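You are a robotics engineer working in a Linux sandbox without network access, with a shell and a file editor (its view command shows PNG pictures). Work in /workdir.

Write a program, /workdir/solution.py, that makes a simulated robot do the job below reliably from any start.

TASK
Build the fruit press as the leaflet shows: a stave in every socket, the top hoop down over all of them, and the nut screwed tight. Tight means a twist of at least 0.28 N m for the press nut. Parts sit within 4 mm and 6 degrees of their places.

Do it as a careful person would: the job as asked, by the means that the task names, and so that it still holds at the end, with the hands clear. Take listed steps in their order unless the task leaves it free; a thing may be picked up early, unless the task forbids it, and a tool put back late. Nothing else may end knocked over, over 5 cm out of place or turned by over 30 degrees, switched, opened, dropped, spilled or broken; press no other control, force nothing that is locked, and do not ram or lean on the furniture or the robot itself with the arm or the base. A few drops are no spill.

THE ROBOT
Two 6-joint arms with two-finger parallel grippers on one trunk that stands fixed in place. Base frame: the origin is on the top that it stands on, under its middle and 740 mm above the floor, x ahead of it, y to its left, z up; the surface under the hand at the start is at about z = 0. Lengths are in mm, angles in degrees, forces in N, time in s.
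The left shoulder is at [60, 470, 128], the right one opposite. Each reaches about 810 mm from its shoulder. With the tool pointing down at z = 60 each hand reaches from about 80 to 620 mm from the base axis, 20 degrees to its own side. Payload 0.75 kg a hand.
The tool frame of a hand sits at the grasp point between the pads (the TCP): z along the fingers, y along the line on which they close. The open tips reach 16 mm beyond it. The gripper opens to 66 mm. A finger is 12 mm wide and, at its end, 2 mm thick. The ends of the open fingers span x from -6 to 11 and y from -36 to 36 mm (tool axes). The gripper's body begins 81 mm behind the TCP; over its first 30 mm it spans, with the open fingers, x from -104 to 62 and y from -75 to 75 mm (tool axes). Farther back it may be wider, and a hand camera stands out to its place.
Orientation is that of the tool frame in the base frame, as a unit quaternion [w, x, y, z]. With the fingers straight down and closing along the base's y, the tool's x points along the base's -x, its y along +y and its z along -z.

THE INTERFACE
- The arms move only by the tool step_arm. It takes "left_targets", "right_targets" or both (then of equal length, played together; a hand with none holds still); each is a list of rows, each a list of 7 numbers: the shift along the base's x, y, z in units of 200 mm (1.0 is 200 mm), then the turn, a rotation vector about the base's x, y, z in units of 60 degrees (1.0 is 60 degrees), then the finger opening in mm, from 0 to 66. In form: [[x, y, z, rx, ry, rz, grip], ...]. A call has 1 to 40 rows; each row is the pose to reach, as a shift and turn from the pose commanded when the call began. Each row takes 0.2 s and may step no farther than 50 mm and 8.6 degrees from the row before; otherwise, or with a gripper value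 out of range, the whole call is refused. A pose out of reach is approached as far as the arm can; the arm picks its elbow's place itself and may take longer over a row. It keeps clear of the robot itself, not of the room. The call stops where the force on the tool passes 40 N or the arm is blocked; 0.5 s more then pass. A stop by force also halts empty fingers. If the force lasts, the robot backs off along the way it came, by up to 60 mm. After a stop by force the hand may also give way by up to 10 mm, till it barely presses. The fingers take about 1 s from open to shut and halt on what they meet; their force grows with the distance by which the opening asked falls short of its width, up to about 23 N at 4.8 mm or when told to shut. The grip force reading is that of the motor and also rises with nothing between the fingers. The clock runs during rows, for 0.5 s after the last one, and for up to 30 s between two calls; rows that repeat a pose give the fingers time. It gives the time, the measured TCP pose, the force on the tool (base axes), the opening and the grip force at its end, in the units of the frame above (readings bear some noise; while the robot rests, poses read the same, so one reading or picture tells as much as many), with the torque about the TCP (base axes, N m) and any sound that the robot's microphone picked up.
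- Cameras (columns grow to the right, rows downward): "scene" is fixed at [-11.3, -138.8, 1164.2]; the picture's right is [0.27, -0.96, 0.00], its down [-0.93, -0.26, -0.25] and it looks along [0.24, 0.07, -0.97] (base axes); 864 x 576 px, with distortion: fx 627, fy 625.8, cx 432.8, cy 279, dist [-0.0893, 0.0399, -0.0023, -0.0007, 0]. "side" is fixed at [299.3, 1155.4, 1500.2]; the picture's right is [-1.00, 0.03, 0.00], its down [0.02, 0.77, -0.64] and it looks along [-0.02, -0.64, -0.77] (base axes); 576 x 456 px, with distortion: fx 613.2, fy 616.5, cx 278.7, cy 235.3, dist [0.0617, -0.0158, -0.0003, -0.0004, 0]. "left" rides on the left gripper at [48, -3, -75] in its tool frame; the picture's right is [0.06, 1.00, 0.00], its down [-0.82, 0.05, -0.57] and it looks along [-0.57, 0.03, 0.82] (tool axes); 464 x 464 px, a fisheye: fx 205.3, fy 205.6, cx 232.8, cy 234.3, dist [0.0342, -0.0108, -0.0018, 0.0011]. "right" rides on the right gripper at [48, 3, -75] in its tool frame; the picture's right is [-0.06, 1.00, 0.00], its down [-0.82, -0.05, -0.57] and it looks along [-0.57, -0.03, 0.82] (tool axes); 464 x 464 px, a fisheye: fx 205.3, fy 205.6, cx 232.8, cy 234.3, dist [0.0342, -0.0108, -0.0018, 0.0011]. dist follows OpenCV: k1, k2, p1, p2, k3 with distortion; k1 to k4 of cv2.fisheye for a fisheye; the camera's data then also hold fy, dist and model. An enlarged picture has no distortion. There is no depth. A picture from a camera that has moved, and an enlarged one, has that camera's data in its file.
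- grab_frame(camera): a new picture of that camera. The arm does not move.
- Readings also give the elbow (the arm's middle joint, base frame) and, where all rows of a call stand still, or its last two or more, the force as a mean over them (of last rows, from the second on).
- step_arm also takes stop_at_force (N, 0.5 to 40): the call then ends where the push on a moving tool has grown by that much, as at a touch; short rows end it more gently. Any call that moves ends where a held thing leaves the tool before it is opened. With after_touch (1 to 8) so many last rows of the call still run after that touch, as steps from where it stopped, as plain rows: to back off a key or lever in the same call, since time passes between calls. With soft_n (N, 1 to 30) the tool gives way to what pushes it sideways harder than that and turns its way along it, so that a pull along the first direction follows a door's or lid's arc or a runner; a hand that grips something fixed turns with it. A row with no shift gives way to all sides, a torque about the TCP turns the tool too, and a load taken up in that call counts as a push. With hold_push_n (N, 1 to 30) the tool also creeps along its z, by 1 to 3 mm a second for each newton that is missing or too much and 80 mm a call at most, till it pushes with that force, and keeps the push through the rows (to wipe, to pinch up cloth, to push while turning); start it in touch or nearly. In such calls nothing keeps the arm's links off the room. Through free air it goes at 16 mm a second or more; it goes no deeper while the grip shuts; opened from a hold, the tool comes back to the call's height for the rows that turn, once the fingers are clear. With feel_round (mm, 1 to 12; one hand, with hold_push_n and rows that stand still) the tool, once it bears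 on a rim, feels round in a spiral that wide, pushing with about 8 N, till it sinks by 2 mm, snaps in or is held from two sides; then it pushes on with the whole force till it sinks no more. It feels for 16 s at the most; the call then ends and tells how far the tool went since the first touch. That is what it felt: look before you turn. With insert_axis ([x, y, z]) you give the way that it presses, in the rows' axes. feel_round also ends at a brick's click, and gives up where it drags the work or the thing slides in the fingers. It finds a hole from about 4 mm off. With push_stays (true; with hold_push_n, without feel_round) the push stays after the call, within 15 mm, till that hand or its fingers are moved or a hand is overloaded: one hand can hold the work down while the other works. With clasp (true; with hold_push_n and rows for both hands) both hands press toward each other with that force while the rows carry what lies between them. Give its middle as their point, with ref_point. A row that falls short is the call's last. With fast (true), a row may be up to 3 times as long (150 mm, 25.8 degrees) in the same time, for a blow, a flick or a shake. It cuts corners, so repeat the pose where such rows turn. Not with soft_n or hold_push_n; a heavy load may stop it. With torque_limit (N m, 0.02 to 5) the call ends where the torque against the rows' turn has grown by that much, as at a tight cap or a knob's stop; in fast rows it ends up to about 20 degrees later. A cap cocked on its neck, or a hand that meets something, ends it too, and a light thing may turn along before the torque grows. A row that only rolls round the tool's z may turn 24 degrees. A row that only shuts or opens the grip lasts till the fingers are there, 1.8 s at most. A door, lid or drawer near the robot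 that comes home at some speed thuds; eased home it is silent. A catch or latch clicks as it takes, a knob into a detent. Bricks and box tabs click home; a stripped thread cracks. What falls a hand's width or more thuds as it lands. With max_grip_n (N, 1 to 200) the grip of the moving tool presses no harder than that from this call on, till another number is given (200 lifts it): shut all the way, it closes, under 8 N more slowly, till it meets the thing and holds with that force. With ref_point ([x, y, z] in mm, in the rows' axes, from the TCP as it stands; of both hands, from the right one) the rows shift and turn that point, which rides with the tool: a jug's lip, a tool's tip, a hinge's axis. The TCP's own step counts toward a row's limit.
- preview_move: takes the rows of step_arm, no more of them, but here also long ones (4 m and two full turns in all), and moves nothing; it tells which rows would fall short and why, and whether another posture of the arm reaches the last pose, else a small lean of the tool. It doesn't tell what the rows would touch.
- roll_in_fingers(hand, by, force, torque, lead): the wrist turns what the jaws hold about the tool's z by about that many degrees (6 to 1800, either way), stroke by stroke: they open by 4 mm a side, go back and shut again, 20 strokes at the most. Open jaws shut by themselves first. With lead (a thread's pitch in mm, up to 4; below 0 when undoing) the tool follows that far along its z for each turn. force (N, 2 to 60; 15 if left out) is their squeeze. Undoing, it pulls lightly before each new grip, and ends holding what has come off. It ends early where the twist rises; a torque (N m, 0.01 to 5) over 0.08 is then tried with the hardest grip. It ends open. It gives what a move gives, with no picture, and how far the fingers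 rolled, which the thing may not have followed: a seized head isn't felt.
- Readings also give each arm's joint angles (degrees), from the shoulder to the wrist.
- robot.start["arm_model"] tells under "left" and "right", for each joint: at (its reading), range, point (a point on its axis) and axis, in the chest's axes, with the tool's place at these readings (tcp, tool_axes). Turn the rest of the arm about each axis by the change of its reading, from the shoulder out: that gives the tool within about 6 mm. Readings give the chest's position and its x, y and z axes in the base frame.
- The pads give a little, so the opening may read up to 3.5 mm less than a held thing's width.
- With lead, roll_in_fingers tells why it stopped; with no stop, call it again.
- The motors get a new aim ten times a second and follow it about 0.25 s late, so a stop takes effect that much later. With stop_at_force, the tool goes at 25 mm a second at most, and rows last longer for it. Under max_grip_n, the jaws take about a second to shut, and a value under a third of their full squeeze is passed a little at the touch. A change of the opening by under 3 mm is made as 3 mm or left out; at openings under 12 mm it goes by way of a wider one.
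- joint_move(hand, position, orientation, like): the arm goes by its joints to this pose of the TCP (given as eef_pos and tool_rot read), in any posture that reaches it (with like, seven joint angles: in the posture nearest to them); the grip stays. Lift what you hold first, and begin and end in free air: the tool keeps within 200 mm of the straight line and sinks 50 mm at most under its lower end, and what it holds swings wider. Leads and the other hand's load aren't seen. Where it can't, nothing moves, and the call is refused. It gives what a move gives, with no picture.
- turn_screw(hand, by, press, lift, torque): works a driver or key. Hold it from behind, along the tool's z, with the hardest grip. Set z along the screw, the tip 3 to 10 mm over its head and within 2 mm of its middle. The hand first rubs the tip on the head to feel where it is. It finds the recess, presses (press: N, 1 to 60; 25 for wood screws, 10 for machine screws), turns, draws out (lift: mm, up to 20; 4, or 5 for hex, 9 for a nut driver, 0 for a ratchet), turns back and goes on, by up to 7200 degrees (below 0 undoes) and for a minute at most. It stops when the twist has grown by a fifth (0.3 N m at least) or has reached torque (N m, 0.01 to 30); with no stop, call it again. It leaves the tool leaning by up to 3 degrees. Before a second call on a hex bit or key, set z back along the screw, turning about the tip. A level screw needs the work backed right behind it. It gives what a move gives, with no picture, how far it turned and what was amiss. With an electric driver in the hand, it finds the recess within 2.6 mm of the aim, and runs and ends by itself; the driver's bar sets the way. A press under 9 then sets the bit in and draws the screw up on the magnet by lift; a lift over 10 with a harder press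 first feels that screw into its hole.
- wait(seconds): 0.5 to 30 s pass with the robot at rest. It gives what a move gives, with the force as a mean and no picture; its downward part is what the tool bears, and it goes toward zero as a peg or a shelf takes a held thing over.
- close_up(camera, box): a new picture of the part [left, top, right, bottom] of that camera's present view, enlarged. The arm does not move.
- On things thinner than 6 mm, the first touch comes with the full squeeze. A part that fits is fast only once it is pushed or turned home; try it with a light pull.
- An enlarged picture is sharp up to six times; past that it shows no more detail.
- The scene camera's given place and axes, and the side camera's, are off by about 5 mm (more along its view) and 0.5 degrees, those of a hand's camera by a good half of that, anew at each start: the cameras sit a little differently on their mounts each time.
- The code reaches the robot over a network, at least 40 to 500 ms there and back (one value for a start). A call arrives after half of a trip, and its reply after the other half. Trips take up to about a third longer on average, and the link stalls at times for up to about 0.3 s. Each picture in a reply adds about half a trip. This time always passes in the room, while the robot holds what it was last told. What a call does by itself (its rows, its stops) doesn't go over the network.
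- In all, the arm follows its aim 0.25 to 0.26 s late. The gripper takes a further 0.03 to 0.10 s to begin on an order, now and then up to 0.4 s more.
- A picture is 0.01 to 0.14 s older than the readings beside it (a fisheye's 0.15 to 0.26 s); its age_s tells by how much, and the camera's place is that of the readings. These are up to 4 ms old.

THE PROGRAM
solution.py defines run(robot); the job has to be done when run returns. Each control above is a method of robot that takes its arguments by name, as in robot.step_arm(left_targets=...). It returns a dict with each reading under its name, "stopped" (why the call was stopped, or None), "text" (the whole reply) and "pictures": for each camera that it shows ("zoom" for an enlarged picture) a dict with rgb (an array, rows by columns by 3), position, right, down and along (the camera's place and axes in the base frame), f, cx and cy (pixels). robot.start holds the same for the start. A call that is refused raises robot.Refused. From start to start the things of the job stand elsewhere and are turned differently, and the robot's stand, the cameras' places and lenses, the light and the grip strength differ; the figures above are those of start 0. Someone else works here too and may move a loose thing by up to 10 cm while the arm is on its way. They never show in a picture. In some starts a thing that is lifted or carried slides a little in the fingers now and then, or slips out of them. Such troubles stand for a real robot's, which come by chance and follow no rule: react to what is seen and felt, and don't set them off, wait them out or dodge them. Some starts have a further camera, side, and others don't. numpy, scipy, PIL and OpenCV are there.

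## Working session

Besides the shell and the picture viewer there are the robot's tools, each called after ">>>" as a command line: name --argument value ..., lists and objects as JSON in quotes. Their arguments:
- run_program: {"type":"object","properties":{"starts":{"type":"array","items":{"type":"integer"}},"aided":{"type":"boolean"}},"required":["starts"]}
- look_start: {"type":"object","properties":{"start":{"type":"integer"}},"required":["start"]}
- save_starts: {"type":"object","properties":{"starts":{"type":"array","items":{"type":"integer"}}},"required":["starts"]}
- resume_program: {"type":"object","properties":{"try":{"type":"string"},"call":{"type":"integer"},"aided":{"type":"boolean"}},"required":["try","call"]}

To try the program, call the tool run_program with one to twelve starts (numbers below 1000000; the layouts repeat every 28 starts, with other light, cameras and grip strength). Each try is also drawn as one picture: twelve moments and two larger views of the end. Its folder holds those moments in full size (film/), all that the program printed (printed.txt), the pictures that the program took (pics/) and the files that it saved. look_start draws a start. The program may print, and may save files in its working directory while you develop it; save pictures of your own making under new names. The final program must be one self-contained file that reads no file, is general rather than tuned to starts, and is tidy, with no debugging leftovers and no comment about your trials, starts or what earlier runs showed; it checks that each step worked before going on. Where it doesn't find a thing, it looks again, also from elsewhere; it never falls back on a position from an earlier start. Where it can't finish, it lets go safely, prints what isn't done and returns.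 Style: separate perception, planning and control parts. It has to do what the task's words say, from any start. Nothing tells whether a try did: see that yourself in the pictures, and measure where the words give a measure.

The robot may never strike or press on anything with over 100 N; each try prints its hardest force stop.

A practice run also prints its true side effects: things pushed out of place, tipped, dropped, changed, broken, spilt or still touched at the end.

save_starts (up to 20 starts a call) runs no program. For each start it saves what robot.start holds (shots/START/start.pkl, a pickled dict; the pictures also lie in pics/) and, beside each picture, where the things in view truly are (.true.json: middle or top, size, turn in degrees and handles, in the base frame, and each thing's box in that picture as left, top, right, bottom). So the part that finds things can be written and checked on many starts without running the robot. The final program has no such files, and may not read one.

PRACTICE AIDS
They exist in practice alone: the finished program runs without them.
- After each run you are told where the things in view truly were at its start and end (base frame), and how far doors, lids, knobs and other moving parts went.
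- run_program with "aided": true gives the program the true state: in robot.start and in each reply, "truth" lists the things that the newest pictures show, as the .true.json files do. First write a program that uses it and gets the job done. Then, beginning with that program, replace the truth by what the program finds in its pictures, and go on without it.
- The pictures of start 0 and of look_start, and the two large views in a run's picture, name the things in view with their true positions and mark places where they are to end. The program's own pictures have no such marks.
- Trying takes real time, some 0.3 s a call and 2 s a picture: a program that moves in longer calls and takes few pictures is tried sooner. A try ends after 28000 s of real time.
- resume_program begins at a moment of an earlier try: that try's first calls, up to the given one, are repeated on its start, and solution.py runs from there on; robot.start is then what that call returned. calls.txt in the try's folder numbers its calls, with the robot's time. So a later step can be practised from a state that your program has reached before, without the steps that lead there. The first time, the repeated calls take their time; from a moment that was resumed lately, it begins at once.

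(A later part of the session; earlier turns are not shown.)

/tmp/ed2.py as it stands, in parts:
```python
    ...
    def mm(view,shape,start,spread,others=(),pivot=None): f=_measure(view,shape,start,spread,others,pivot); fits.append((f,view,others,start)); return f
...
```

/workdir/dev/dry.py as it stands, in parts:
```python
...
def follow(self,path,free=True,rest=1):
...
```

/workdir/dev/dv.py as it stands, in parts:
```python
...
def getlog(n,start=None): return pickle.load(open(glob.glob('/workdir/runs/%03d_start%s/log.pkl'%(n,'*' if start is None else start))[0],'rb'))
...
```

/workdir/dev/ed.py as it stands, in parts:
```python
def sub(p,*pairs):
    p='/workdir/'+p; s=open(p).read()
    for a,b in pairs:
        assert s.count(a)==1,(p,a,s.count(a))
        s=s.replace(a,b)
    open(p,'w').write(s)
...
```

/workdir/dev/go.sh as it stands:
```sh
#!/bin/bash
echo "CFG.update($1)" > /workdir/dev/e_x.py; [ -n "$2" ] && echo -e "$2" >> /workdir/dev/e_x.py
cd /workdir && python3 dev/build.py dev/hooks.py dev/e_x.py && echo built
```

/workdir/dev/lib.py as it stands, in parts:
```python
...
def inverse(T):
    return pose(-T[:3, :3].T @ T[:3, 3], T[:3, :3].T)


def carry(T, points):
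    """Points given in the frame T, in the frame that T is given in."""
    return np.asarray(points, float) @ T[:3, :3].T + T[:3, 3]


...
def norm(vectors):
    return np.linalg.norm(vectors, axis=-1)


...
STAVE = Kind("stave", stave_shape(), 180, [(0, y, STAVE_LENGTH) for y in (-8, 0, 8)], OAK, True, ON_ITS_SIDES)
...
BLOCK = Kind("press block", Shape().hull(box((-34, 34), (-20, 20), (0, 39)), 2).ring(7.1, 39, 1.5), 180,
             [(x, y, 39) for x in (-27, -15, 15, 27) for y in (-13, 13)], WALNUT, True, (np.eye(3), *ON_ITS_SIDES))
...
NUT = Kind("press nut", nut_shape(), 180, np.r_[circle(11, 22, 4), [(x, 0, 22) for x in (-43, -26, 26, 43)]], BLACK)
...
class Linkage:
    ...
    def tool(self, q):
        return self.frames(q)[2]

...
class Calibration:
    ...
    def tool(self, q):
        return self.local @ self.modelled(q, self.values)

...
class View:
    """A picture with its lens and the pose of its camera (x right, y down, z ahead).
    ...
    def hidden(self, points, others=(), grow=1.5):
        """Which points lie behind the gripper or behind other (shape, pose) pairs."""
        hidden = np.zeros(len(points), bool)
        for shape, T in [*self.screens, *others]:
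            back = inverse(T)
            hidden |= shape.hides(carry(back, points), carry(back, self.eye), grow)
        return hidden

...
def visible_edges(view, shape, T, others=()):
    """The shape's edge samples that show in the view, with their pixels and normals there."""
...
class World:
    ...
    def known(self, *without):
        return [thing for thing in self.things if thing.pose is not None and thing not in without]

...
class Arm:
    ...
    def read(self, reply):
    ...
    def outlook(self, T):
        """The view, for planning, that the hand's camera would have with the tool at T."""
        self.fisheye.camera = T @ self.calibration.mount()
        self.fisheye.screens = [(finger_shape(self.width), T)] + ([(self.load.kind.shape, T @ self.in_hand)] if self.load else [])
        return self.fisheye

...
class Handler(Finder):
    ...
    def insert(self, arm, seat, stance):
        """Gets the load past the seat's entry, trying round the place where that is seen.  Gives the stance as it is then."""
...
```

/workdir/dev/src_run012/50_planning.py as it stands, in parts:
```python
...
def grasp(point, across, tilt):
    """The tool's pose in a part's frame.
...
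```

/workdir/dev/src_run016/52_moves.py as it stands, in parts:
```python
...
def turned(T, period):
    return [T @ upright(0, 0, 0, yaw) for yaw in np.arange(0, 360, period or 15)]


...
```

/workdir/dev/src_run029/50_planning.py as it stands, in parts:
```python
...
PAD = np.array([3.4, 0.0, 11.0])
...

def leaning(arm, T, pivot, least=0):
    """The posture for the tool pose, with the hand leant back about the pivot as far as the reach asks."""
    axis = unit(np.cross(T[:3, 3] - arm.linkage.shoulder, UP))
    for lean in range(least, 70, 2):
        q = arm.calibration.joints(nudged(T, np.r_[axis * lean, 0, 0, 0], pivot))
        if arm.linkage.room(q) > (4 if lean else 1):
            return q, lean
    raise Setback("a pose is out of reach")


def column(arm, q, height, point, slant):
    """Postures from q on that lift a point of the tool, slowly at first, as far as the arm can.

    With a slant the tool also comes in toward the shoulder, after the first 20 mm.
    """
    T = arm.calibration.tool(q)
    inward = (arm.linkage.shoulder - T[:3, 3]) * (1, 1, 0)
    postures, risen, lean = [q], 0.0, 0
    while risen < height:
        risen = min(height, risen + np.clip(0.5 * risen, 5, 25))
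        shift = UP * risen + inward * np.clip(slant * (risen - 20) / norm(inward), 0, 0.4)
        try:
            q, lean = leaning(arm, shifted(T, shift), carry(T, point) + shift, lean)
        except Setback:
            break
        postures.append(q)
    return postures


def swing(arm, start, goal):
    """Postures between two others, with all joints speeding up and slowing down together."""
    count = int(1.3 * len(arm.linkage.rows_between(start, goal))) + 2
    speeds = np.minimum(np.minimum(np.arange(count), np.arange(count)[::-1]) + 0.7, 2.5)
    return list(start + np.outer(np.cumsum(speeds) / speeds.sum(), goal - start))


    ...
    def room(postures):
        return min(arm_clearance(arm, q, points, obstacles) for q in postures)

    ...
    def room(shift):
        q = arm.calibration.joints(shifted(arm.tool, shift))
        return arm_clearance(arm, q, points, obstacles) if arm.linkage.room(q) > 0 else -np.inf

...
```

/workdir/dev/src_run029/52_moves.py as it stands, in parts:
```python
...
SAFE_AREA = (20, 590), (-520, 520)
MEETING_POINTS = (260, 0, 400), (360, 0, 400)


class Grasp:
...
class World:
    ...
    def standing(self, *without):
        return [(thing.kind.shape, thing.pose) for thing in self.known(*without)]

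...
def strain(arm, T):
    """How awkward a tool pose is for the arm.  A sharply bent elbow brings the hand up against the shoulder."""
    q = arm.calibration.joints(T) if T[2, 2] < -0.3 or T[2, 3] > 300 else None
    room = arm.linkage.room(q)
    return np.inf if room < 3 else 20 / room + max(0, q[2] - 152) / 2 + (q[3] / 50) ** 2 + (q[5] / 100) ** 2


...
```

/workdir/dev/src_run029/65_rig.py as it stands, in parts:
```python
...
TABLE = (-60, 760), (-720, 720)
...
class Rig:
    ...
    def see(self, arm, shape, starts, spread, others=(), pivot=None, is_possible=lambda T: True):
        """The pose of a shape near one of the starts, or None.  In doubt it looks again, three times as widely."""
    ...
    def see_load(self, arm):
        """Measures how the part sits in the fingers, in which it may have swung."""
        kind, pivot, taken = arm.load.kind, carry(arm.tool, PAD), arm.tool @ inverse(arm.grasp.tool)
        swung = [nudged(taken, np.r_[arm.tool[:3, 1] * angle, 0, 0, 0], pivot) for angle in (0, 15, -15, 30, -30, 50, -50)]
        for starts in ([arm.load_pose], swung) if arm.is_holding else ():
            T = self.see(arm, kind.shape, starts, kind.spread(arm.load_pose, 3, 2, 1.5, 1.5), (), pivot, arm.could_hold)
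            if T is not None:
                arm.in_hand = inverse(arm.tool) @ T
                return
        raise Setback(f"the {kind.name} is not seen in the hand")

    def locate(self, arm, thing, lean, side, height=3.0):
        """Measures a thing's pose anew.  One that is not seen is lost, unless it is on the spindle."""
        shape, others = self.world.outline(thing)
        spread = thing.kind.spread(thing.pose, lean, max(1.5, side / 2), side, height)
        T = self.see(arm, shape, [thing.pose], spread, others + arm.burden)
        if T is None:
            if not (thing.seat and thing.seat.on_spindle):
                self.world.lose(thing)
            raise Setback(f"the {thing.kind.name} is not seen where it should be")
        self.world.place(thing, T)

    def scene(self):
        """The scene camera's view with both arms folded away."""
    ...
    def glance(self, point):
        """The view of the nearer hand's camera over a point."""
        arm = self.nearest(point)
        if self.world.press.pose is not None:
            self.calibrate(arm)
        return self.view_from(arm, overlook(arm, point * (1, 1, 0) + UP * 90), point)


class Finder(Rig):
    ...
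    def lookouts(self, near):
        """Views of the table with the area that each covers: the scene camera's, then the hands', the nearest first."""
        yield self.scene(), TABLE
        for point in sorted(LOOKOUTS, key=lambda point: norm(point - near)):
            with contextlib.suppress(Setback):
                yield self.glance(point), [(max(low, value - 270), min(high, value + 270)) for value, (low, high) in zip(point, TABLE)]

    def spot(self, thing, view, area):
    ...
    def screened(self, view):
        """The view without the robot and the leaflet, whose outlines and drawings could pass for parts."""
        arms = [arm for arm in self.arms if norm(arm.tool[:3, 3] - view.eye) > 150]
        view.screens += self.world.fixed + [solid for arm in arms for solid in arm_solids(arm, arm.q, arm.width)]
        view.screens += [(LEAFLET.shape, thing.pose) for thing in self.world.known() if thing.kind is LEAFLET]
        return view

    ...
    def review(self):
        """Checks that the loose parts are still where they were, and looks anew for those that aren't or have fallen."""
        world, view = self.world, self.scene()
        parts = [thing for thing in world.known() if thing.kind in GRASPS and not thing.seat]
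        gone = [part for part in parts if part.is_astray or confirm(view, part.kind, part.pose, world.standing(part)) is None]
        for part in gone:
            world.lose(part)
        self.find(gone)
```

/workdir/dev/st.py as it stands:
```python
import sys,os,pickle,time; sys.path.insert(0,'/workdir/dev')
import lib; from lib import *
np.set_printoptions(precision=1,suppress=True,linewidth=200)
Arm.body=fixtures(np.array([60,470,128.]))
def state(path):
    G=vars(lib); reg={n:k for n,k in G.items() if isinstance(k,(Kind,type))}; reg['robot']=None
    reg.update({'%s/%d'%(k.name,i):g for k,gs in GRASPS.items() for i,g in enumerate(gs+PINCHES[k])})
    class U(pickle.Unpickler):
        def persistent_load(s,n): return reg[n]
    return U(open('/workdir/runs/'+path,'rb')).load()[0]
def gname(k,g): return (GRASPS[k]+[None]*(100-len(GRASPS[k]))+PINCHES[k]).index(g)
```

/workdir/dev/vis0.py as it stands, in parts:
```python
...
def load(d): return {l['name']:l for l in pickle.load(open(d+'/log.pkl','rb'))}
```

```bash
cd /workdir; cat dev/ed.py; cat > /tmp/e.py <<'E'
import sys; sys.path.insert(0,'/workdir/dev')
from ed import *
sub('src/50_planning.py',
('''def leaning(arm, T, pivot, least=0):
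    """The posture for the tool pose, with the hand leant back about the pivot as far as the reach asks."""''',
'''def leaning(arm, T, pivot, least=0, elbow=0):
    """The posture for the tool pose, with the hand leant back about the pivot as far as the reach and the elbow's least bend ask."""'''),
('''        if arm.linkage.room(q) > (4 if lean else 1):
''','''        if arm.linkage.room(q) > (4 if lean else 1) and q[2] > elbow:
'''),
('''    With a slant the tool also comes in toward the shoulder, after the first 20 mm.
''','''    With a slant the tool also comes in toward the shoulder, after the first 20 mm.
    The elbow stays bent, as with a straight one the joints' friction reads as a large force.
'''),
('''carry(T, point) + shift, lean)
''','''carry(T, point) + shift, lean, min(46, postures[0][2] - 5))
'''),
('''def swing(arm, start, goal):''','''def unveiling(arm, others):
    """Postures that lift the load till other things no longer hide its end from the hand's camera."""
    postures = column(arm, arm.q, 100, arm.in_hand[:3, 3], 0)
    for count, q in enumerate(postures):
        T = arm.calibration.tool(q)
        view = arm.outlook(T)
        view.screens = []
        if view.hidden(carry(T @ arm.in_hand, arm.load.kind.shape.corners), others).mean() < 0.2:
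            return postures[1:count + 1]
    return postures[1:]


def swing(arm, start, goal):'''))
sub('src/65_rig.py',
('''        kind, pivot, taken = arm.load.kind, carry(arm.tool, PAD), arm.tool @ inverse(arm.grasp.tool)
''','''        kind, others = arm.load.kind, self.world.standing()
        if path := unveiling(arm, others):
            arm.follow(path, free=False)
        pivot, taken = carry(arm.tool, PAD), arm.tool @ inverse(arm.grasp.tool)
'''),
('''1.5, 1.5), (), pivot, arm.could_hold)''','''1.5, 1.5), others, pivot, arm.could_hold)'''),
('''        T = self.see(arm, shape, [thing.pose], spread, others + arm.burden)
''','''        may_be_turned = thing.kind in (BLOCK, NUT) and not thing.seat and not thing.is_astray
        T = self.see(arm, shape, turned(thing.pose, 30)[:6 if may_be_turned else 1], spread, others + arm.burden)
'''),
('''        yield self.scene(), TABLE
''','''        yield self.screened(self.scene()), TABLE
'''),
('''                yield self.glance(point), [(max(low, value - 270), min(high, value + 270)) for value, (low, high) in zip(point, TABLE)]
''','''                area = [(max(low, value - 270), min(high, value + 270)) for value, (low, high) in zip(point, TABLE)]
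                yield self.screened(self.glance(point)), area
'''),
('''world, view = self.world, self.scene()
''','''world, view = self.world, self.screened(self.scene())
'''))
sub('src/52_moves.py',
('''    """How awkward a tool pose is for the arm.  A sharply bent elbow brings the hand up against the shoulder."""
''','''    """How awkward a tool pose is for the arm.  A sharply bent elbow or the hand's broad end may meet the shoulder."""
'''),
('''    return np.inf if room < 3 else 20 / room + max(0, q[2] - 152) / 2 + (q[3] / 50) ** 2 + (q[5] / 100) ** 2
''','''    if room < 3:
        return np.inf
    crowding = max(0, q[2] - 152) / 2 + max(0, 130 - norm(carry(T, BROAD_END) - arm.linkage.shoulder).min()) / 5
    return 20 / room + crowding + (q[3] / 50) ** 2 + (q[5] / 100) ** 2
'''),
('''MEETING_POINTS = (260, 0, 400), (360, 0, 400)
''','''MEETING_POINTS = (260, 0, 400), (360, 0, 400)
BROAD_END = (-98, 23, -92), (-98, -23, -92), (0, 77, -87), (0, -77, -87)
'''))
E
python3 /tmp/e.py; dev/go.sh "" "del experiment"; sed -n 1,200p dev/dry.py
```

```text
def sub(p,*pairs):
    p='/workdir/'+p; s=open(p).read()
    for a,b in pairs:
        assert s.count(a)==1,(p,a,s.count(a))
        s=s.replace(a,b)
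    open(p,'w').write(s)
def cut(p,a,b,new):
    p='/workdir/'+p; s=open(p).read(); i=s.index(a); j=s.index(b,i) if b else len(s); open(p,'w').write(s[:i]+new+s[j:])
built
"""Kinematic dry run of the whole control flow: dry.py STARTS (>=100: one or two loose things moved)"""
from st import *
import tplan, traceback, copy
REAL=fixtures(np.array([60,470,128.])); REAL[1]=limb(UP*80,np.array([-180,0,680]),21)
def follow(self,path,free=True,rest=1):
    b=B[0]; w=b.world
    if len(path)>12:
        pts=hand_skin(self.width)
        if self.load: pts=np.r_[pts,carry(self.in_hand,part_skin(self.load.kind))]
        other=w.other(self); obs=w.obstacles()+arm_solids(other,other.q,other.width)
        if 'go' in [f.name for f in traceback.extract_stack()[-2:]]:
            g=[arm_clearance(self,q,pts,obs) for q in path]
            room=min(self.linkage.room(q) for q in path)
            if min(g[3:-3])<3 and min(g[3:-3])<min(g[0],g[-1])-1.6: EV.append('tight%.0f(%s)'%(min(g[3:-3]),CUR[0]))
            if room<0: EV.append('room%.0f(%s)'%(room,CUR[0]))
    nom=min(clearance(carry(self.linkage.tool(q-self.band(q)[0]),hand_skin(self.width))+UP*0,[]) *0+min(S.gap(carry(inverse(U)@self.linkage.tool(q-self.band(q)[0]),hand_skin(self.width))).min() for S,U in REAL) for q in path[::2])
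    if nom<2: EV.append('BODY%.0f(%s)'%(nom,CUR[0]))
    self.q=np.array(path[-1]); self.command=self.q.copy()
Arm.follow=follow
Arm.fall_in_step=lambda s:None
def grip(self,o): self.opening=o; self.width=o if o or not self.grasp or SH[0] else self.grasp.width
Arm.grip=grip
Arm.trim=lambda s,*a,**k:None
Rig.see_load=lambda s,a:None
Rig.locate=lambda s,*a,**k:None
Rig.see_press=lambda s,a:True
Rig.see_fingers=lambda s,a:None
Builder.survey=lambda s:None
SH=[0]; CUR=['']; EV=[]; B=[None]
_sh=Handler.shove
def shove(self,m):
    T=m.thing.pose; SH[0]=1; EV.append('SHOVE')
    try: _sh(self,m)
    finally: SH[0]=0
    m.thing.pose=shifted(T,m.shift-12*unit(m.shift))
    for a in self.arms: self.park(a)
Handler.shove=shove
def find(self,things):
    for t in things: t.pose=t.last_pose
Finder.find=find
Finder.review=lambda s:[s.park(a) for a in s.arms]
def tighten(self):
    nut=self.world.occupant(self.world.steps[-1][0]); arm=self.nearest(nut.pose[:3,3]); self.travel(arm,spanner(arm,nut.pose,42)); self.is_tight=True
Builder.tighten=tighten
_adv=Builder.advance
def advance(self,seat): CUR[0]=seat.kind.name; _adv(self,seat)
Builder.advance=advance
_take=Handler.take
def take(self,m):
    if not isinstance(m,Swap) and m.seat.base is not self.world.press: EV.append('relay(%s)'%CUR[0])
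    _take(self,m)
Handler.take=take
_rel=Handler.release
lib.print=lambda *a:EV.append('<%s|%s>'%(' '.join(map(str,a)),CUR[0]))
def displace(w,rng):
    for k in range(200):
        th=rng.choice([t for t in w.known() if t.kind in GRASPS and not t.seat]); T=th.pose
        U=upright(*(T[:2,3]+circle(rng.uniform(40,100),0,36)[rng.integers(36),:2]),0,yaw_of(T)+rng.uniform(-40,40))
        if not all(lo<v<hi for v,(lo,hi) in zip(U[:2,3],((0,620),(-560,560)))): continue
        if clearance(carry(U,part_skin(th.kind))+UP*12,w.obstacles(th))>12:
            th.pose=U; return '%s->%s'%(th.kind.name,U[:2,3].round())
for s in map(int,sys.argv[1:]):
    b=state('025_start34/state_388.pkl'); B[0]=b; EV.clear(); t0=time.time(); rng=np.random.default_rng(s)
    w=tplan.mkworld(s); w.arms=b.arms; b.world=w; note=''
    for a in b.arms:
        a.q=PARKED.copy(); a.width=66; a.load=None; a.calibration.values[:6]=rng.normal(size=6)*1.7; a.calibration.local=np.eye(4)
    if s>=100: note=[displace(w,rng) for k in range(3)]
    try:
        for a in b.arms:
            for tilt, roll, side in ((15, 0, 0), (20, 80, 12), (35, -10, 0), (15, -80, -12)):
                CUR[0]='cal'; b.travel(a, overlook(a, carry(w.press.pose, (0, 0, 50)), tilt, roll, side))
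        b.build()
    except Setback as e: EV.append('STOP %s'%e)
    b.withdraw()
    print(s,s%28,note,'OK' if not b.undone() else 'FAIL '+str(b.undone()[:1]),' '.join(EV)[:700],'%.0fs'%(time.time()-t0),flush=True)
```

```bash
cd /workdir/dev; sed -i 's/^Rig.see_load=lambda s,a:None/def _sl(s,a):\n    p=unveiling(a,s.world.standing())\n    if p: z=a.load_pose[2,3]; a.q=p[-1]; EV.append("up%.0f(%s)"%(a.load_pose[2,3]-z,CUR[0][:5]))\nRig.see_load=_sl/' dry.py; export OMP_NUM_THREADS=1 PYTHONPATH=/workdir/dev:$PYTHONPATH; (python3 dry.py 16 5 > /tmp/d2.txt 2>&1 &) ; python3 dry.py 11 18; cat /tmp/d2.txt
```

```text
11 11  OK up10(stave) up10(stave) 100s
18 18  OK  100s
16 16  OK relay(press plate) 109s
```

```bash
cd /workdir/dev; cat > /tmp/t.py <<'E'
from st import *; import dv,re,glob
def mk(e):
    c=e['camera']; return View(dict(right=c[:3,0],down=c[:3,1],along=c[:3,2],position=c[:3,3],rgb=dv.img(e),f=e['focal'][0],fy=e['focal'][1],cx=e['centre'][0],cy=e['centre'][1],model=e['lens'],dist=e['distortion']))
for s in (33,50,52,51):
    d='029_start%d'%s; L=dv.getlog(29,s); lines=open('/workdir/runs/'+d+'/log.txt').read().split('\n')
    cp=None; done=False
    for i,l in enumerate(lines):
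        if l.startswith('CHECKPOINT'): cp=int(l.split()[-1]); done=False; mv=None
        if l.startswith('MOVE'): mv=l
        if l.startswith('  go ') and cp and not done and mv and 'stave' in mv and 'RELAY' not in mv and re.match(r'    #\d+ STAVE',lines[i+1]):
            k=int(lines[i+1].split()[0][1:]); e=L[k]; done=True
            b=state(d+'/state_%d.pkl'%cp); w=b.world
            v=mk(e)
            oth=[(t.kind.shape,t.pose) for t in w.known() if t.fitted or t is w.press]
            a=visible_edges(v,STAVE.shape,e['pose'])[0][:,0,2]; c=visible_edges(v,STAVE.shape,e['pose'],oth)[0][:,0,2]
            pe=[x for x in lines[i:i+30] if 'peck=' in x][:1]
            print(s,k,mv.split()[4],'corners',v.hidden(carry(e['pose'],STAVE.shape.corners),oth).sum(),'low edges',(a<5).sum(),(c<5).sum(),'all',len(a),len(c),pe[0].split()[0] if pe else '')
E
export OMP_NUM_THREADS=1 PYTHONPATH=/workdir/dev:$PYTHONPATH; python3 /tmp/t.py; cat /tmp/d2.txt
```

```text
33 89 4 corners 0 low edges 23 23 all 211 211 peck=True
33 96 4 corners 0 low edges 23 23 all 212 212 peck=True
33 103 4 corners 0 low edges 23 23 all 211 211 peck=True
33 110 4 corners 0 low edges 23 23 all 212 212 peck=True
33 117 4 corners 4 low edges 23 0 all 212 182 peck=True
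33 124 6 corners 0 low edges 48 48 all 236 236 peck=True
33 132 6 corners 6 low edges 48 12 all 237 191 peck=False
33 182 4 corners 4 low edges 23 0 all 211 179 peck=True
33 190 7 corners 0 low edges 48 48 all 236 236 peck=True
33 198 6 corners 0 low edges 48 48 all 236 236 peck=True
33 206 6 corners 6 low edges 48 5 all 236 184 peck=True
50 76 9 corners 0 low edges 37 37 all 221 221 peck=True
50 83 7 corners 0 low edges 52 52 all 240 240 peck=False
50 92 4 corners 1 low edges 25 25 all 214 214 peck=False
50 100 4 corners 0 low edges 25 25 all 214 214 peck=True
50 107 4 corners 4 low edges 25 0 all 215 182 peck=True
50 115 4 corners 0 low edges 25 25 all 214 214 peck=True
50 122 3 corners 0 low edges 20 20 all 211 211 peck=True
50 130 3 corners 1 low edges 23 18 all 216 209 peck=True
50 137 4 corners 1 low edges 28 28 all 218 218 peck=True
50 144 4 corners 4 low edges 26 0 all 216 176 peck=False
52 76 3 corners 0 low edges 41 41 all 250 250 peck=True
52 84 3 corners 0 low edges 39 39 all 249 249 peck=True
52 91 3 corners 0 low edges 39 39 all 249 249 peck=False
52 100 3 corners 0 low edges 39 39 all 249 249 peck=True
52 107 3 corners 2 low edges 39 25 all 249 231 peck=False
52 117 3 corners 0 low edges 39 39 all 249 249 peck=True
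52 124 3 corners 2 low edges 39 28 all 249 233 peck=True
52 132 3 corners 0 low edges 39 39 all 249 249 peck=True
52 139 3 corners 2 low edges 39 31 all 249 238 peck=True
52 146 4 corners 3 low edges 44 22 all 252 221 peck=False
51 76 5 corners 0 low edges 45 45 all 253 253 peck=True
51 83 5 corners 4 low edges 34 0 all 224 177 peck=False
51 92 5 corners 0 low edges 31 31 all 220 220 peck=True
51 99 5 corners 0 low edges 31 31 all 219 219 peck=True
51 108 5 corners 5 low edges 34 0 all 223 174 peck=True
51 117 7 corners 0 low edges 51 51 all 239 239 peck=True
51 125 6 corners 0 low edges 53 53 all 243 243 peck=True
51 132 4 corners 0 low edges 29 29 all 220 220 peck=True
51 139 4 corners 4 low edges 31 7 all 223 188 peck=False
51 147 5 corners 3 low edges 35 15 all 226 198 peck=True
16 16  OK relay(press plate) 109s
```

>>> run_program --starts '[28,30,35,36,40,42,43]'

```text
start 28: the program ran to its end; ended at 1268 s after 634 calls; force stops 0; side effects: none; picture: runs/030_start28/film.png
truly, at the start (base frame, mm): strainer disc middle [209.0, -312.0, 8.0], turned 72.0 degrees; lower hoop middle [566.0, 356.0, 10.0], turned -77.0 degrees; top hoop middle [383.0, -408.0, 10.0], turned 129.0 degrees; oak stave middle [266.0, 167.0, 61.0], turned 6.0 degrees; oak stave middle [311.0, 171.0, 61.0], turned 6.0 degrees; oak stave middle [356.0, 176.0, 61.0], turned 6.0 degrees; oak stave middle [401.0, 180.0, 61.0], turned 6.0 degrees; oak stave middle [446.0, 185.0, 61.0], turned 6.0 degrees; oak stave middle [197.0, 261.0, 61.0], turned -3.0 degrees; oak stave middle [242.0, 258.0, 61.0], turned -3.0 degrees; oak stave middle [287.0, 256.0, 61.0], turned -3.0 degrees; oak stave middle [331.0, 254.0, 61.0], turned -3.0 degrees; oak stave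 middle [376.0, 251.0, 61.0], turned -3.0 degrees; press plate middle [133.0, -102.0, 13.0], turned 142.0 degrees; press block middle [136.0, 21.0, 20.0], turned -13.0 degrees; press block middle [462.0, -159.0, 20.0], turned -115.0 degrees
truly, at the end (base frame, mm): strainer disc middle [310.0, 30.0, 48.0], turned 173.0 degrees; lower hoop middle [310.0, 30.0, 72.0], turned -110.0 degrees; top hoop middle [310.0, 30.0, 144.0], turned 159.0 degrees; oak stave middle [328.0, -25.0, 95.0], turned -72.0 degrees; oak stave middle [368.0, 30.0, 95.0], turned 0.0 degrees; oak stave middle [357.0, 64.0, 95.0], turned 36.0 degrees; oak stave middle [293.0, -25.0, 95.0], turned 72.0 degrees; oak stave middle [263.0, -4.0, 95.0], turned 36.0 degrees; oak stave middle [328.0, 85.0, 95.0], turned 72.0 degrees; oak stave middle [292.0, 85.0, 95.0], turned 108.0 degrees; oak stave middle [263.0, 64.0, 95.0], turned -36.0 degrees; oak stave middle [252.0, 30.0, 95.0], turned 0.0 degrees; oak stave middle [357.0, -4.0, 95.0], turned -36.0 degrees; press plate middle [311.0, 29.0, 68.0], turned 172.0 degrees; press block middle [311.0, 30.0, 99.0], turned -87.0 degrees; press block middle [312.0, 29.0, 138.0], turned 178.0 degrees
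Setback: the strainer disc is not seen where it should be
Setback: the left arm was stopped: stopped in row 6 (left hand): the held thing left the tool; the commanded pose is now the measured one
The press is built and its nut is tight.

start 30: the program ran to its end; ended at 1119 s after 563 calls; force stops 0; side effects: none; picture: runs/030_start30/film.png
truly, at the start (base frame, mm): strainer disc middle [165.0, -11.0, 8.0], turned 70.0 degrees; lower hoop middle [461.0, 418.0, 10.0], turned 70.0 degrees; top hoop middle [394.0, -496.0, 10.0], turned -73.0 degrees; oak stave middle [178.0, 137.0, 61.0], turned 7.0 degrees; oak stave middle [223.0, 143.0, 61.0], turned 7.0 degrees; oak stave middle [268.0, 149.0, 61.0], turned 7.0 degrees; oak stave middle [312.0, 154.0, 61.0], turned 7.0 degrees; oak stave middle [357.0, 160.0, 61.0], turned 7.0 degrees; oak stave middle [250.0, 228.0, 61.0], turned 9.0 degrees; oak stave middle [294.0, 235.0, 61.0], turned 9.0 degrees; oak stave middle [339.0, 242.0, 61.0], turned 9.0 degrees; oak stave middle [383.0, 249.0, 61.0], turned 9.0 degrees; oak stave middle [428.0, 256.0, 61.0], turned 9.0 degrees; press plate middle [365.0, -215.0, 13.0], turned 63.0 degrees; press block middle [237.0, -212.0, 20.0], turned 174.0 degrees; press block middle [134.0, -339.0, 20.0], turned -6.0 degrees
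truly, at the end (base frame, mm): strainer disc middle [309.0, -20.0, 48.0], turned 117.0 degrees; lower hoop middle [310.0, -20.0, 72.0], turned 83.0 degrees; top hoop middle [311.0, -20.0, 144.0], turned 17.0 degrees; oak stave middle [328.0, -75.0, 95.0], turned -72.0 degrees; oak stave middle [357.0, -54.0, 95.0], turned -36.0 degrees; oak stave middle [368.0, -20.0, 95.0], turned 0.0 degrees; oak stave middle [357.0, 14.0, 95.0], turned 36.0 degrees; oak stave middle [292.0, -76.0, 95.0], turned 71.0 degrees; oak stave middle [328.0, 35.0, 95.0], turned 72.0 degrees; oak stave middle [264.0, -54.0, 95.0], turned 36.0 degrees; oak stave middle [292.0, 35.0, 95.0], turned 108.0 degrees; oak stave middle [263.0, 14.0, 95.0], turned -36.0 degrees; oak stave middle [252.0, -20.0, 95.0], turned 0.0 degrees; press plate middle [311.0, -20.0, 68.0], turned 82.0 degrees; press block middle [311.0, -19.0, 100.0], turned -89.0 degrees; press block middle [134.0, -339.0, 20.0], turned -6.0 degrees
Setback: the right arm was stopped: out of reach
Setback: the right arm was stopped: out of reach
Setback: the right arm was stopped: out of reach
Setback: the right arm was stopped: out of reach
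Setback: the right arm was stopped: out of reach
Setback: the right arm was stopped: out of reach
Setback: the right arm was stopped: out of reach
Setback: the right arm was stopped: out of reach
Setback: the right arm was stopped: out of reach
Setback: the right arm was stopped: out of reach
Setback: the right arm was stopped: out of reach
Setback: the right arm was stopped: out of reach
Setback: the right arm was stopped: out of reach
Setback: the right arm was stopped: out of reach
Stopped: the press block could not be fitted
Not done: a press block is not fitted
Not done: a washer is not fitted
Not done: a press nut is not fitted
Not done: the press nut is not tight

start 35: the program ran to its end; ended at 1547 s after 636 calls; force stops 0; side effects: none; picture: runs/030_start35/film.png
truly, at the start (base frame, mm): strainer disc middle [522.0, -45.0, 8.0], turned 105.0 degrees; lower hoop middle [439.0, 385.0, 10.0], turned -10.0 degrees; top hoop middle [381.0, -378.0, 10.0], turned 116.0 degrees; oak stave middle [108.0, 64.0, 61.0], turned 25.0 degrees; oak stave middle [149.0, 83.0, 61.0], turned 25.0 degrees; oak stave middle [189.0, 102.0, 61.0], turned 25.0 degrees; oak stave middle [230.0, 121.0, 61.0], turned 25.0 degrees; oak stave middle [271.0, 139.0, 61.0], turned 25.0 degrees; oak stave middle [262.0, 237.0, 61.0], turned 5.0 degrees; oak stave middle [307.0, 241.0, 61.0], turned 5.0 degrees; oak stave middle [352.0, 245.0, 61.0], turned 5.0 degrees; oak stave middle [397.0, 248.0, 61.0], turned 5.0 degrees; oak stave middle [442.0, 252.0, 61.0], turned 5.0 degrees; press plate middle [361.0, -179.0, 13.0], turned -143.0 degrees; press block middle [96.0, -276.0, 20.0], turned 135.0 degrees; press block middle [194.0, -369.0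, 20.0], turned 133.0 degrees
truly, at the end (base frame, mm): strainer disc middle [310.0, -21.0, 48.0], turned 113.0 degrees; lower hoop middle [310.0, -20.0, 72.0], turned -142.0 degrees; top hoop middle [310.0, -20.0, 144.0], turned -172.0 degrees; oak stave middle [368.0, -20.0, 95.0], turned 0.0 degrees; oak stave middle [328.0, -75.0, 95.0], turned -72.0 degrees; oak stave middle [357.0, -54.0, 95.0], turned -36.0 degrees; oak stave middle [356.0, 14.0, 95.0], turned 36.0 degrees; oak stave middle [328.0, 35.0, 95.0], turned 72.0 degrees; oak stave middle [292.0, -75.0, 95.0], turned 72.0 degrees; oak stave middle [263.0, -54.0, 95.0], turned 36.0 degrees; oak stave middle [292.0, 36.0, 95.0], turned 108.0 degrees; oak stave middle [263.0, 14.0, 95.0], turned -36.0 degrees; oak stave middle [252.0, -20.0, 95.0], turned 0.0 degrees; press plate middle [311.0, -19.0, 68.0], turned -129.0 degrees; press block middle [309.0, -19.0, 99.0], turned 90.0 degrees; press block middle [310.0, -20.0, 138.0], turned 0.0 degrees
The press is built and its nut is tight.

start 36: the program ran to its end; ended at 1247 s after 605 calls; force stops 0; side effects: none; picture: runs/030_start36/film.png
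truly, at the start (base frame, mm): strainer disc middle [355.0, -226.0, 8.0], turned 159.0 degrees; lower hoop middle [370.0, 381.0, 10.0], turned -11.0 degrees; top hoop middle [240.0, -507.0, 10.0], turned -112.0 degrees; oak stave middle [181.0, 101.0, 61.0], turned -2.0 degrees; oak stave middle [226.0, 100.0, 61.0], turned -2.0 degrees; oak stave middle [271.0, 99.0, 61.0], turned -2.0 degrees; oak stave middle [316.0, 98.0, 61.0], turned -2.0 degrees; oak stave middle [361.0, 96.0, 61.0], turned -2.0 degrees; oak stave middle [160.0, 180.0, 61.0], turned 0.0 degrees; oak stave middle [205.0, 180.0, 61.0], turned 0.0 degrees; oak stave middle [250.0, 180.0, 61.0], turned 0.0 degrees; oak stave middle [295.0, 180.0, 61.0], turned 0.0 degrees; oak stave middle [340.0, 180.0, 61.0], turned 0.0 degrees; press plate middle [135.0, -203.0, 13.0], turned -143.0 degrees; press block middle [386.0, -354.0, 20.0], turned -128.0 degrees; press block middle [198.0, -329.0, 20.0], turned -53.0 degrees
truly, at the end (base frame, mm): strainer disc middle [259.0, -70.0, 48.0], turned 174.0 degrees; lower hoop middle [261.0, -69.0, 72.0], turned 20.0 degrees; top hoop middle [261.0, -70.0, 144.0], turned -67.0 degrees; oak stave middle [278.0, -125.0, 95.0], turned -72.0 degrees; oak stave middle [318.0, -70.0, 95.0], turned 0.0 degrees; oak stave middle [307.0, -104.0, 95.0], turned -36.0 degrees; oak stave middle [243.0, -125.0, 95.0], turned -108.0 degrees; oak stave middle [213.0, -104.0, 95.0], turned 36.0 degrees; oak stave middle [307.0, -36.0, 95.0], turned 36.0 degrees; oak stave middle [278.0, -15.0, 95.0], turned 72.0 degrees; oak stave middle [243.0, -15.0, 95.0], turned 108.0 degrees; oak stave middle [203.0, -70.0, 95.0], turned 0.0 degrees; oak stave middle [213.0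, -36.0, 95.0], turned -36.0 degrees; press plate middle [259.0, -71.0, 68.0], turned -157.0 degrees; press block middle [261.0, -70.0, 99.0], turned -90.0 degrees; press block middle [260.0, -70.0, 138.0], turned 1.0 degrees
Setback: the rack has moved
The press is built and its nut is tight.

start 40: the program ran to its end; ended at 1217 s after 612 calls; force stops 0; side effects: none; picture: runs/030_start40/film.png
truly, at the start (base frame, mm): strainer disc middle [147.0, -306.0, 8.0], turned 168.0 degrees; lower hoop middle [337.0, 422.0, 10.0], turned 81.0 degrees; top hoop middle [320.0, -378.0, 10.0], turned -125.0 degrees; oak stave middle [293.0, 123.0, 61.0], turned 11.0 degrees; oak stave middle [338.0, 131.0, 61.0], turned 11.0 degrees; oak stave middle [382.0, 140.0, 61.0], turned 11.0 degrees; oak stave middle [426.0, 148.0, 61.0], turned 11.0 degrees; oak stave middle [470.0, 157.0, 61.0], turned 11.0 degrees; oak stave middle [237.0, 254.0, 61.0], turned -1.0 degrees; oak stave middle [282.0, 253.0, 61.0], turned -1.0 degrees; oak stave middle [327.0, 252.0, 61.0], turned -1.0 degrees; oak stave middle [372.0, 250.0, 61.0], turned -1.0 degrees; oak stave middle [417.0, 249.0, 61.0], turned -1.0 degrees; press plate middle [348.0, -193.0, 13.0], turned 9.0 degrees; press block middle [235.0, -155.0, 20.0], turned -100.0 degrees; press block middle [136.0, -85.0, 20.0], turned 14.0 degrees
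truly, at the end (base frame, mm): strainer disc middle [311.0, -20.0, 48.0], turned 29.0 degrees; lower hoop middle [310.0, -20.0, 72.0], turned -53.0 degrees; top hoop middle [311.0, -21.0, 144.0], turned -66.0 degrees; oak stave middle [357.0, -54.0, 95.0], turned -36.0 degrees; oak stave middle [368.0, -21.0, 95.0], turned 0.0 degrees; oak stave middle [357.0, 14.0, 95.0], turned 36.0 degrees; oak stave middle [328.0, 35.0, 95.0], turned 72.0 degrees; oak stave middle [292.0, -75.0, 95.0], turned 72.0 degrees; oak stave middle [263.0, -54.0, 95.0], turned 36.0 degrees; oak stave middle [293.0, 35.0, 95.0], turned 108.0 degrees; oak stave middle [264.0, 14.0, 95.0], turned -36.0 degrees; oak stave middle [252.0, -20.0, 95.0], turned 0.0 degrees; oak stave middle [328.0, -75.0, 95.0], turned -72.0 degrees; press plate middle [310.0, -20.0, 68.0], turned 26.0 degrees; press block middle [310.0, -20.0, 138.0], turned 179.0 degrees; press block middle [311.0, -20.0, 99.0], turned 90.0 degrees
The press is built and its nut is tight.

start 42: the program ran to its end; ended at 1579 s after 659 calls; force stops 0; side effects: none; picture: runs/030_start42/film.png
truly, at the start (base frame, mm): strainer disc middle [129.0, -66.0, 8.0], turned -34.0 degrees; lower hoop middle [506.0, 452.0, 10.0], turned 80.0 degrees; top hoop middle [405.0, -439.0, 10.0], turned 72.0 degrees; oak stave middle [277.0, 168.0, 61.0], turned -5.0 degrees; oak stave middle [322.0, 164.0, 61.0], turned -5.0 degrees; oak stave middle [367.0, 160.0, 61.0], turned -5.0 degrees; oak stave middle [412.0, 156.0, 61.0], turned -5.0 degrees; oak stave middle [457.0, 152.0, 61.0], turned -5.0 degrees; oak stave middle [105.0, 306.0, 61.0], turned 1.0 degrees; oak stave middle [150.0, 307.0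, 61.0], turned 1.0 degrees; oak stave middle [195.0, 308.0, 61.0], turned 1.0 degrees; oak stave middle [240.0, 309.0, 61.0], turned 1.0 degrees; oak stave middle [285.0, 310.0, 61.0], turned 1.0 degrees; press plate middle [332.0, -152.0, 13.0], turned 36.0 degrees; press block middle [218.0, -288.0, 20.0], turned -162.0 degrees; press block middle [195.0, -377.0, 20.0], turned -132.0 degrees
truly, at the end (base frame, mm): strainer disc middle [311.0, 30.0, 48.0], turned -7.0 degrees; lower hoop middle [311.0, 30.0, 72.0], turned -22.0 degrees; top hoop middle [311.0, 29.0, 144.0], turned 161.0 degrees; oak stave middle [328.0, -25.0, 95.0], turned -72.0 degrees; oak stave middle [357.0, 64.0, 95.0], turned 36.0 degrees; oak stave middle [292.0, -25.0, 95.0], turned 72.0 degrees; oak stave middle [263.0, -4.0, 95.0], turned 36.0 degrees; oak stave middle [357.0, -4.0, 95.0], turned -36.0 degrees; oak stave middle [368.0, 30.0, 95.0], turned 0.0 degrees; oak stave middle [328.0, 85.0, 95.0], turned 72.0 degrees; oak stave middle [292.0, 85.0, 95.0], turned 108.0 degrees; oak stave middle [263.0, 64.0, 95.0], turned -36.0 degrees; oak stave middle [252.0, 30.0, 95.0], turned 0.0 degrees; press plate middle [311.0, 30.0, 68.0], turned 35.0 degrees; press block middle [311.0, 29.0, 100.0], turned -90.0 degrees; press block middle [309.0, 31.0, 138.0], turned 0.0 degrees
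Setback: the left arm was stopped: stopped in row 12 (left hand): the held thing left the tool; the commanded pose is now the measured one
The press is built and its nut is tight.

start 43: the program ran to its end; ended at 1312 s after 624 calls; force stops 0; side effects: none; picture: runs/030_start43/film.png
truly, at the start (base frame, mm): strainer disc middle [161.0, -174.0, 8.0], turned -24.0 degrees; lower hoop middle [344.0, 368.0, 10.0], turned -114.0 degrees; top hoop middle [329.0, -518.0, 10.0], turned -4.0 degrees; oak stave middle [207.0, 70.0, 61.0], turned 8.0 degrees; oak stave middle [251.0, 77.0, 61.0], turned 8.0 degrees; oak stave middle [296.0, 83.0, 61.0], turned 8.0 degrees; oak stave middle [341.0, 90.0, 61.0], turned 8.0 degrees; oak stave middle [385.0, 96.0, 61.0], turned 8.0 degrees; oak stave middle [164.0, 165.0, 61.0], turned 4.0 degrees; oak stave middle [209.0, 168.0, 61.0], turned 4.0 degrees; oak stave middle [254.0, 171.0, 61.0], turned 4.0 degrees; oak stave middle [299.0, 174.0, 61.0], turned 4.0 degrees; oak stave middle [344.0, 178.0, 61.0], turned 4.0 degrees; press plate middle [453.0, -306.0, 13.0], turned -130.0 degrees; press block middle [181.0, -315.0, 20.0], turned 17.0 degrees; press block middle [260.0, -383.0, 20.0], turned 175.0 degrees
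truly, at the end (base frame, mm): strainer disc middle [310.0, -71.0, 48.0], turned -7.0 degrees; lower hoop middle [309.0, -69.0, 72.0], turned 127.0 degrees; top hoop middle [310.0, -69.0, 144.0], turned 55.0 degrees; oak stave middle [357.0, -36.0, 95.0], turned 36.0 degrees; oak stave middle [328.0, -124.0, 95.0], turned -72.0 degrees; oak stave middle [368.0, -70.0, 95.0], turned 0.0 degrees; oak stave middle [328.0, -15.0, 95.0], turned 72.0 degrees; oak stave middle [263.0, -104.0, 95.0], turned 36.0 degrees; oak stave middle [357.0, -104.0, 95.0], turned -37.0 degrees; oak stave middle [293.0, -125.0, 95.0], turned -108.0 degrees; oak stave middle [292.0, -15.0, 95.0], turned 108.0 degrees; oak stave middle [252.0, -70.0, 95.0], turned 0.0 degrees; oak stave middle [263.0, -36.0, 95.0], turned -36.0 degrees; press plate middle [310.0, -70.0, 68.0], turned -97.0 degrees; press block middle [310.0, -69.0, 138.0], turned 0.0 degrees; press block middle [309.0, -69.0, 99.0], turned -90.0 degrees
The press is built and its nut is tight.
```

```bash
cd /workdir; grep -n -m1 -B14 -A40 'out of reach' runs/030_start30/log.txt | cut -c1-420; tail -30 runs/030_start30/calls.txt | cut -c1-200
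```

```text
514-  slide r [ -1.3   0.6 208.6] lean 0.2 w39.1 c411 t825 +1 [ 0.   0.2 -0.4  1.4 -0.6 -0.6]
515-  slide r [ -0.7  -0.9 199.2] lean 0.8 w39.1 c412 t827 +1 [-0.2 -0.1  0.1  0.2  0.4 -0.7]
516-  trim r [ -0.7  -0.9 199.2] lean 0.8 w39.1 c412 t827 +0 [-0.2 -0.1  0.1  0.3  0.3 -0.7]
517-  peck=True r [  0.7   0.9 181. ] lean 1.1 w39.1 c413 t829 +2 
518-  slide r [ -0.2   0.7 102.6] lean 0.1 w39.1 c414 t832 +1 [ 0.1 -0.1 -0.1  0.2 -0.7  1.4]
519-  grip r [  0.1   1.5 143.4] lean 9.9 w48.0 c415 t833 +1 
520-  slide r [  0.4   1.  169. ] lean 10.2 w48.0 c416 t835 +1 [-0.3  0.2  0.1 -0.4  0.5 -1.7]
521-    #169 BLOCK 0.98 n136 [ 0.1  0.6  2.   0.4  0.3 -1.8]
522-  MISFIT press block 0.57 [ 0.6 -0.1  2.   0.3 -0.4 -1.8]
523-CHECKPOINT call 417
524-MOVE press block right grasp 1 cost 7.8 drop 0  from [ 133.6 -341.3    0. ] to [  0.   0. 119.] (0.3s)
525-  go r [-173.3 -316.9   88.7] lean 30.4 w48.0 c418 t846 +1 
526-  grip r [-173.4 -316.6   88.8] lean 30.4 w66.0 c419 t847 +1 
527-    #170 BLOCK 0.81 n112 [ 0.   0.1  0.3 12.2 -2.9  4.5]
528:    ! step_arm None | right hand out of reach, approached as far as the arm can: row 3 (row 3: the arm would meet the robot's body; short by 5.0 mm and 0.0 degrees) right joints allow a turn about the tool's z of: [10.0, 0.0] None
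529-SETBACK the right arm was stopped: out of reach c421 close_in/slide/follow/follow/follow
530-  go r [-167.6 -458.3  284.8] lean 5.6 w66.0 c423 t854 +2 
531-    #171 BLOCK 0.96 n237 [  0.   -0.5  -0.4 -11.7   2.1 -13.5]
532-    #172 NUT 0.97 n294 [ 0.3 -0.3 -0.   0.1  0.   2.4]
533-    #173 WASHER 0.87 n152 [-0.  -0.2 -0.  -0.   0.   0.1]
534-CHECKPOINT call 427
535-MOVE press block right grasp 2 cost 7.4 drop 0  from [ 145.8 -344.2    4.5] to [  0.   0. 119.] (0.2s)
536-  go r [-160.8 -319.6   96.2] lean 20.2 w66.0 c428 t860 +1 
537-  grip r [-160.5 -319.4   96.3] lean 20.3 w66.0 c429 t861 +1 
538-    #174 BLOCK 0.81 n113 [-0.  -0.   0.1 -0.9  0.  -0. ]
539-    ! step_arm None | right hand out of reach, approached as far as the arm can: row 4 (row 4: the arm would meet the robot's body; short by 5.0 mm and 0.0 degrees) right joints allow a turn about the tool's z of: [10.0, 0.0] None
540-SETBACK the right arm was stopped: out of reach c431 close_in/slide/follow/follow/follow
541-  go r [-164.3 -456.7  285.6] lean 5.7 w66.0 c433 t867 +2 
542-    #175 BLOCK 0.94 n233 [  0.   -0.6  -0.4 -10.9   2.2 -13.1]
543-    #176 NUT 0.97 n293 [ 0.3 -0.3 -0.   0.1  0.   2.4]
544-    #177 WASHER 0.89 n154 [-0.  -0.2 -0.  -0.   0.   0.1]
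545-CHECKPOINT call 437
546-MOVE press block right grasp 7 cost 7.7 drop 0  from [ 145.  -344.2    4.5] to [  0.   0. 119.] (0.3s)
547-  go r [-166.4 -317.2   97.5] lean 30.0 w66.0 c438 t878 +1 
548-  grip r [-166.6 -316.5   97.5] lean 30.0 w66.0 c439 t879 +1 
549-    #178 BLOCK 0.91 n178 [-0.2  0.2  0.   0.7 -0.6 -0.7]
550-  slide r [-166.2 -319.2   72.2] lean 29.8 w66.0 c441 t882 +1 [-0.4  0.4  0.  -0.5 -2.2 -4.2]
551-    ! step_arm None | right hand out of reach, approached as far as the arm can: row 2 (row 2: the arm would meet the robot's body; short by 4.0 mm and 0.0 degrees) right joints allow a turn about the tool's z of: [10.0, 0.0] None
552-SETBACK the right arm was stopped: out of reach c442 close_in/slide/follow/follow/follow
553-  go r [-163.5 -456.9  286.5] lean 5.6 w66.0 c444 t892 +2 
554-    #179 BLOCK 0.94 n233 [  0.3  -0.6  -0.4 -11.5   2.6 -12.9]
555-    #180 NUT 0.97 n294 [ 0.3 -0.3 -0.   0.   0.   2.6]
556-    #181 WASHER 0.89 n154 [ 0.  -0.2  0.  -0.   0.   0.1]
557-CHECKPOINT call 448
558-MOVE press block right grasp 6 cost 8.0 drop 0  from [ 145.7 -344.8    3.8] to [  0.   0. 119.] (0.3s)
559-  go r [-174.2 -318.9   93.8] lean 20.3 w66.0 c449 t902 +1 
560-  grip r [-176.  -318.3   93.6] lean 20.3 w66.0 c450 t904 +1 
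561-    #182 BLOCK 0.92 n180 [-0.   0.2  0.  -1.2  0.3  0.5]
562-    ! step_arm None | right hand out of reach, approached as far as the arm can: row 3 (row 3: the arm would meet the robot's body; short by 10.0 mm and 1.0 degrees) right joints allow a turn about the tool's z of: [0.0, 0.0] None
563-SETBACK the right arm was stopped: out of reach c452 close_in/slide/follow/follow/follow
564-  go r [-163.5 -456.4  286.3] lean 5.9 w66.0 c454 t915 +2 
565-    #183 BLOCK 0.95 n235 [  0.3  -0.8  -0.5 -10.3   2.4 -13.2]
566-    #184 NUT 0.99 n298 [ 0.3 -0.3 -0.   0.1  0.   2.5]
567-    #185 WASHER 0.89 n155 [-0.  -0.2 -0.  -0.   0.   0.2]
568-CHECKPOINT call 458
534 1060.2 s step_arm
535 1068.1 s step_arm
536 1069.1 s joint_move
537 1069.3 s grab_frame
538 1069.6 s close_up
539 1070.5 s close_up
540 1071.2 s close_up
541 1077.9 s step_arm
542 1079.0 s step_arm
543 1079.3 s close_up
544 1081.1 s step_arm
545 1082.5 s step_arm
546 1087.0 s step_arm
547 1088.0 s joint_move
548 1088.3 s grab_frame
549 1088.6 s close_up
550 1089.3 s close_up
551 1090.0 s close_up
552 1090.6 s grab_frame
553 1092.7 s close_up
554 1103.7 s step_arm
555 1104.8 s step_arm
556 1105.0 s close_up
557 1106.8 s step_arm
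558 1115.9 s step_arm
559 1116.8 s joint_move
560 1117.1 s grab_frame
561 1117.4 s close_up
562 1118.1 s close_up
563 1118.8 s close_up
```

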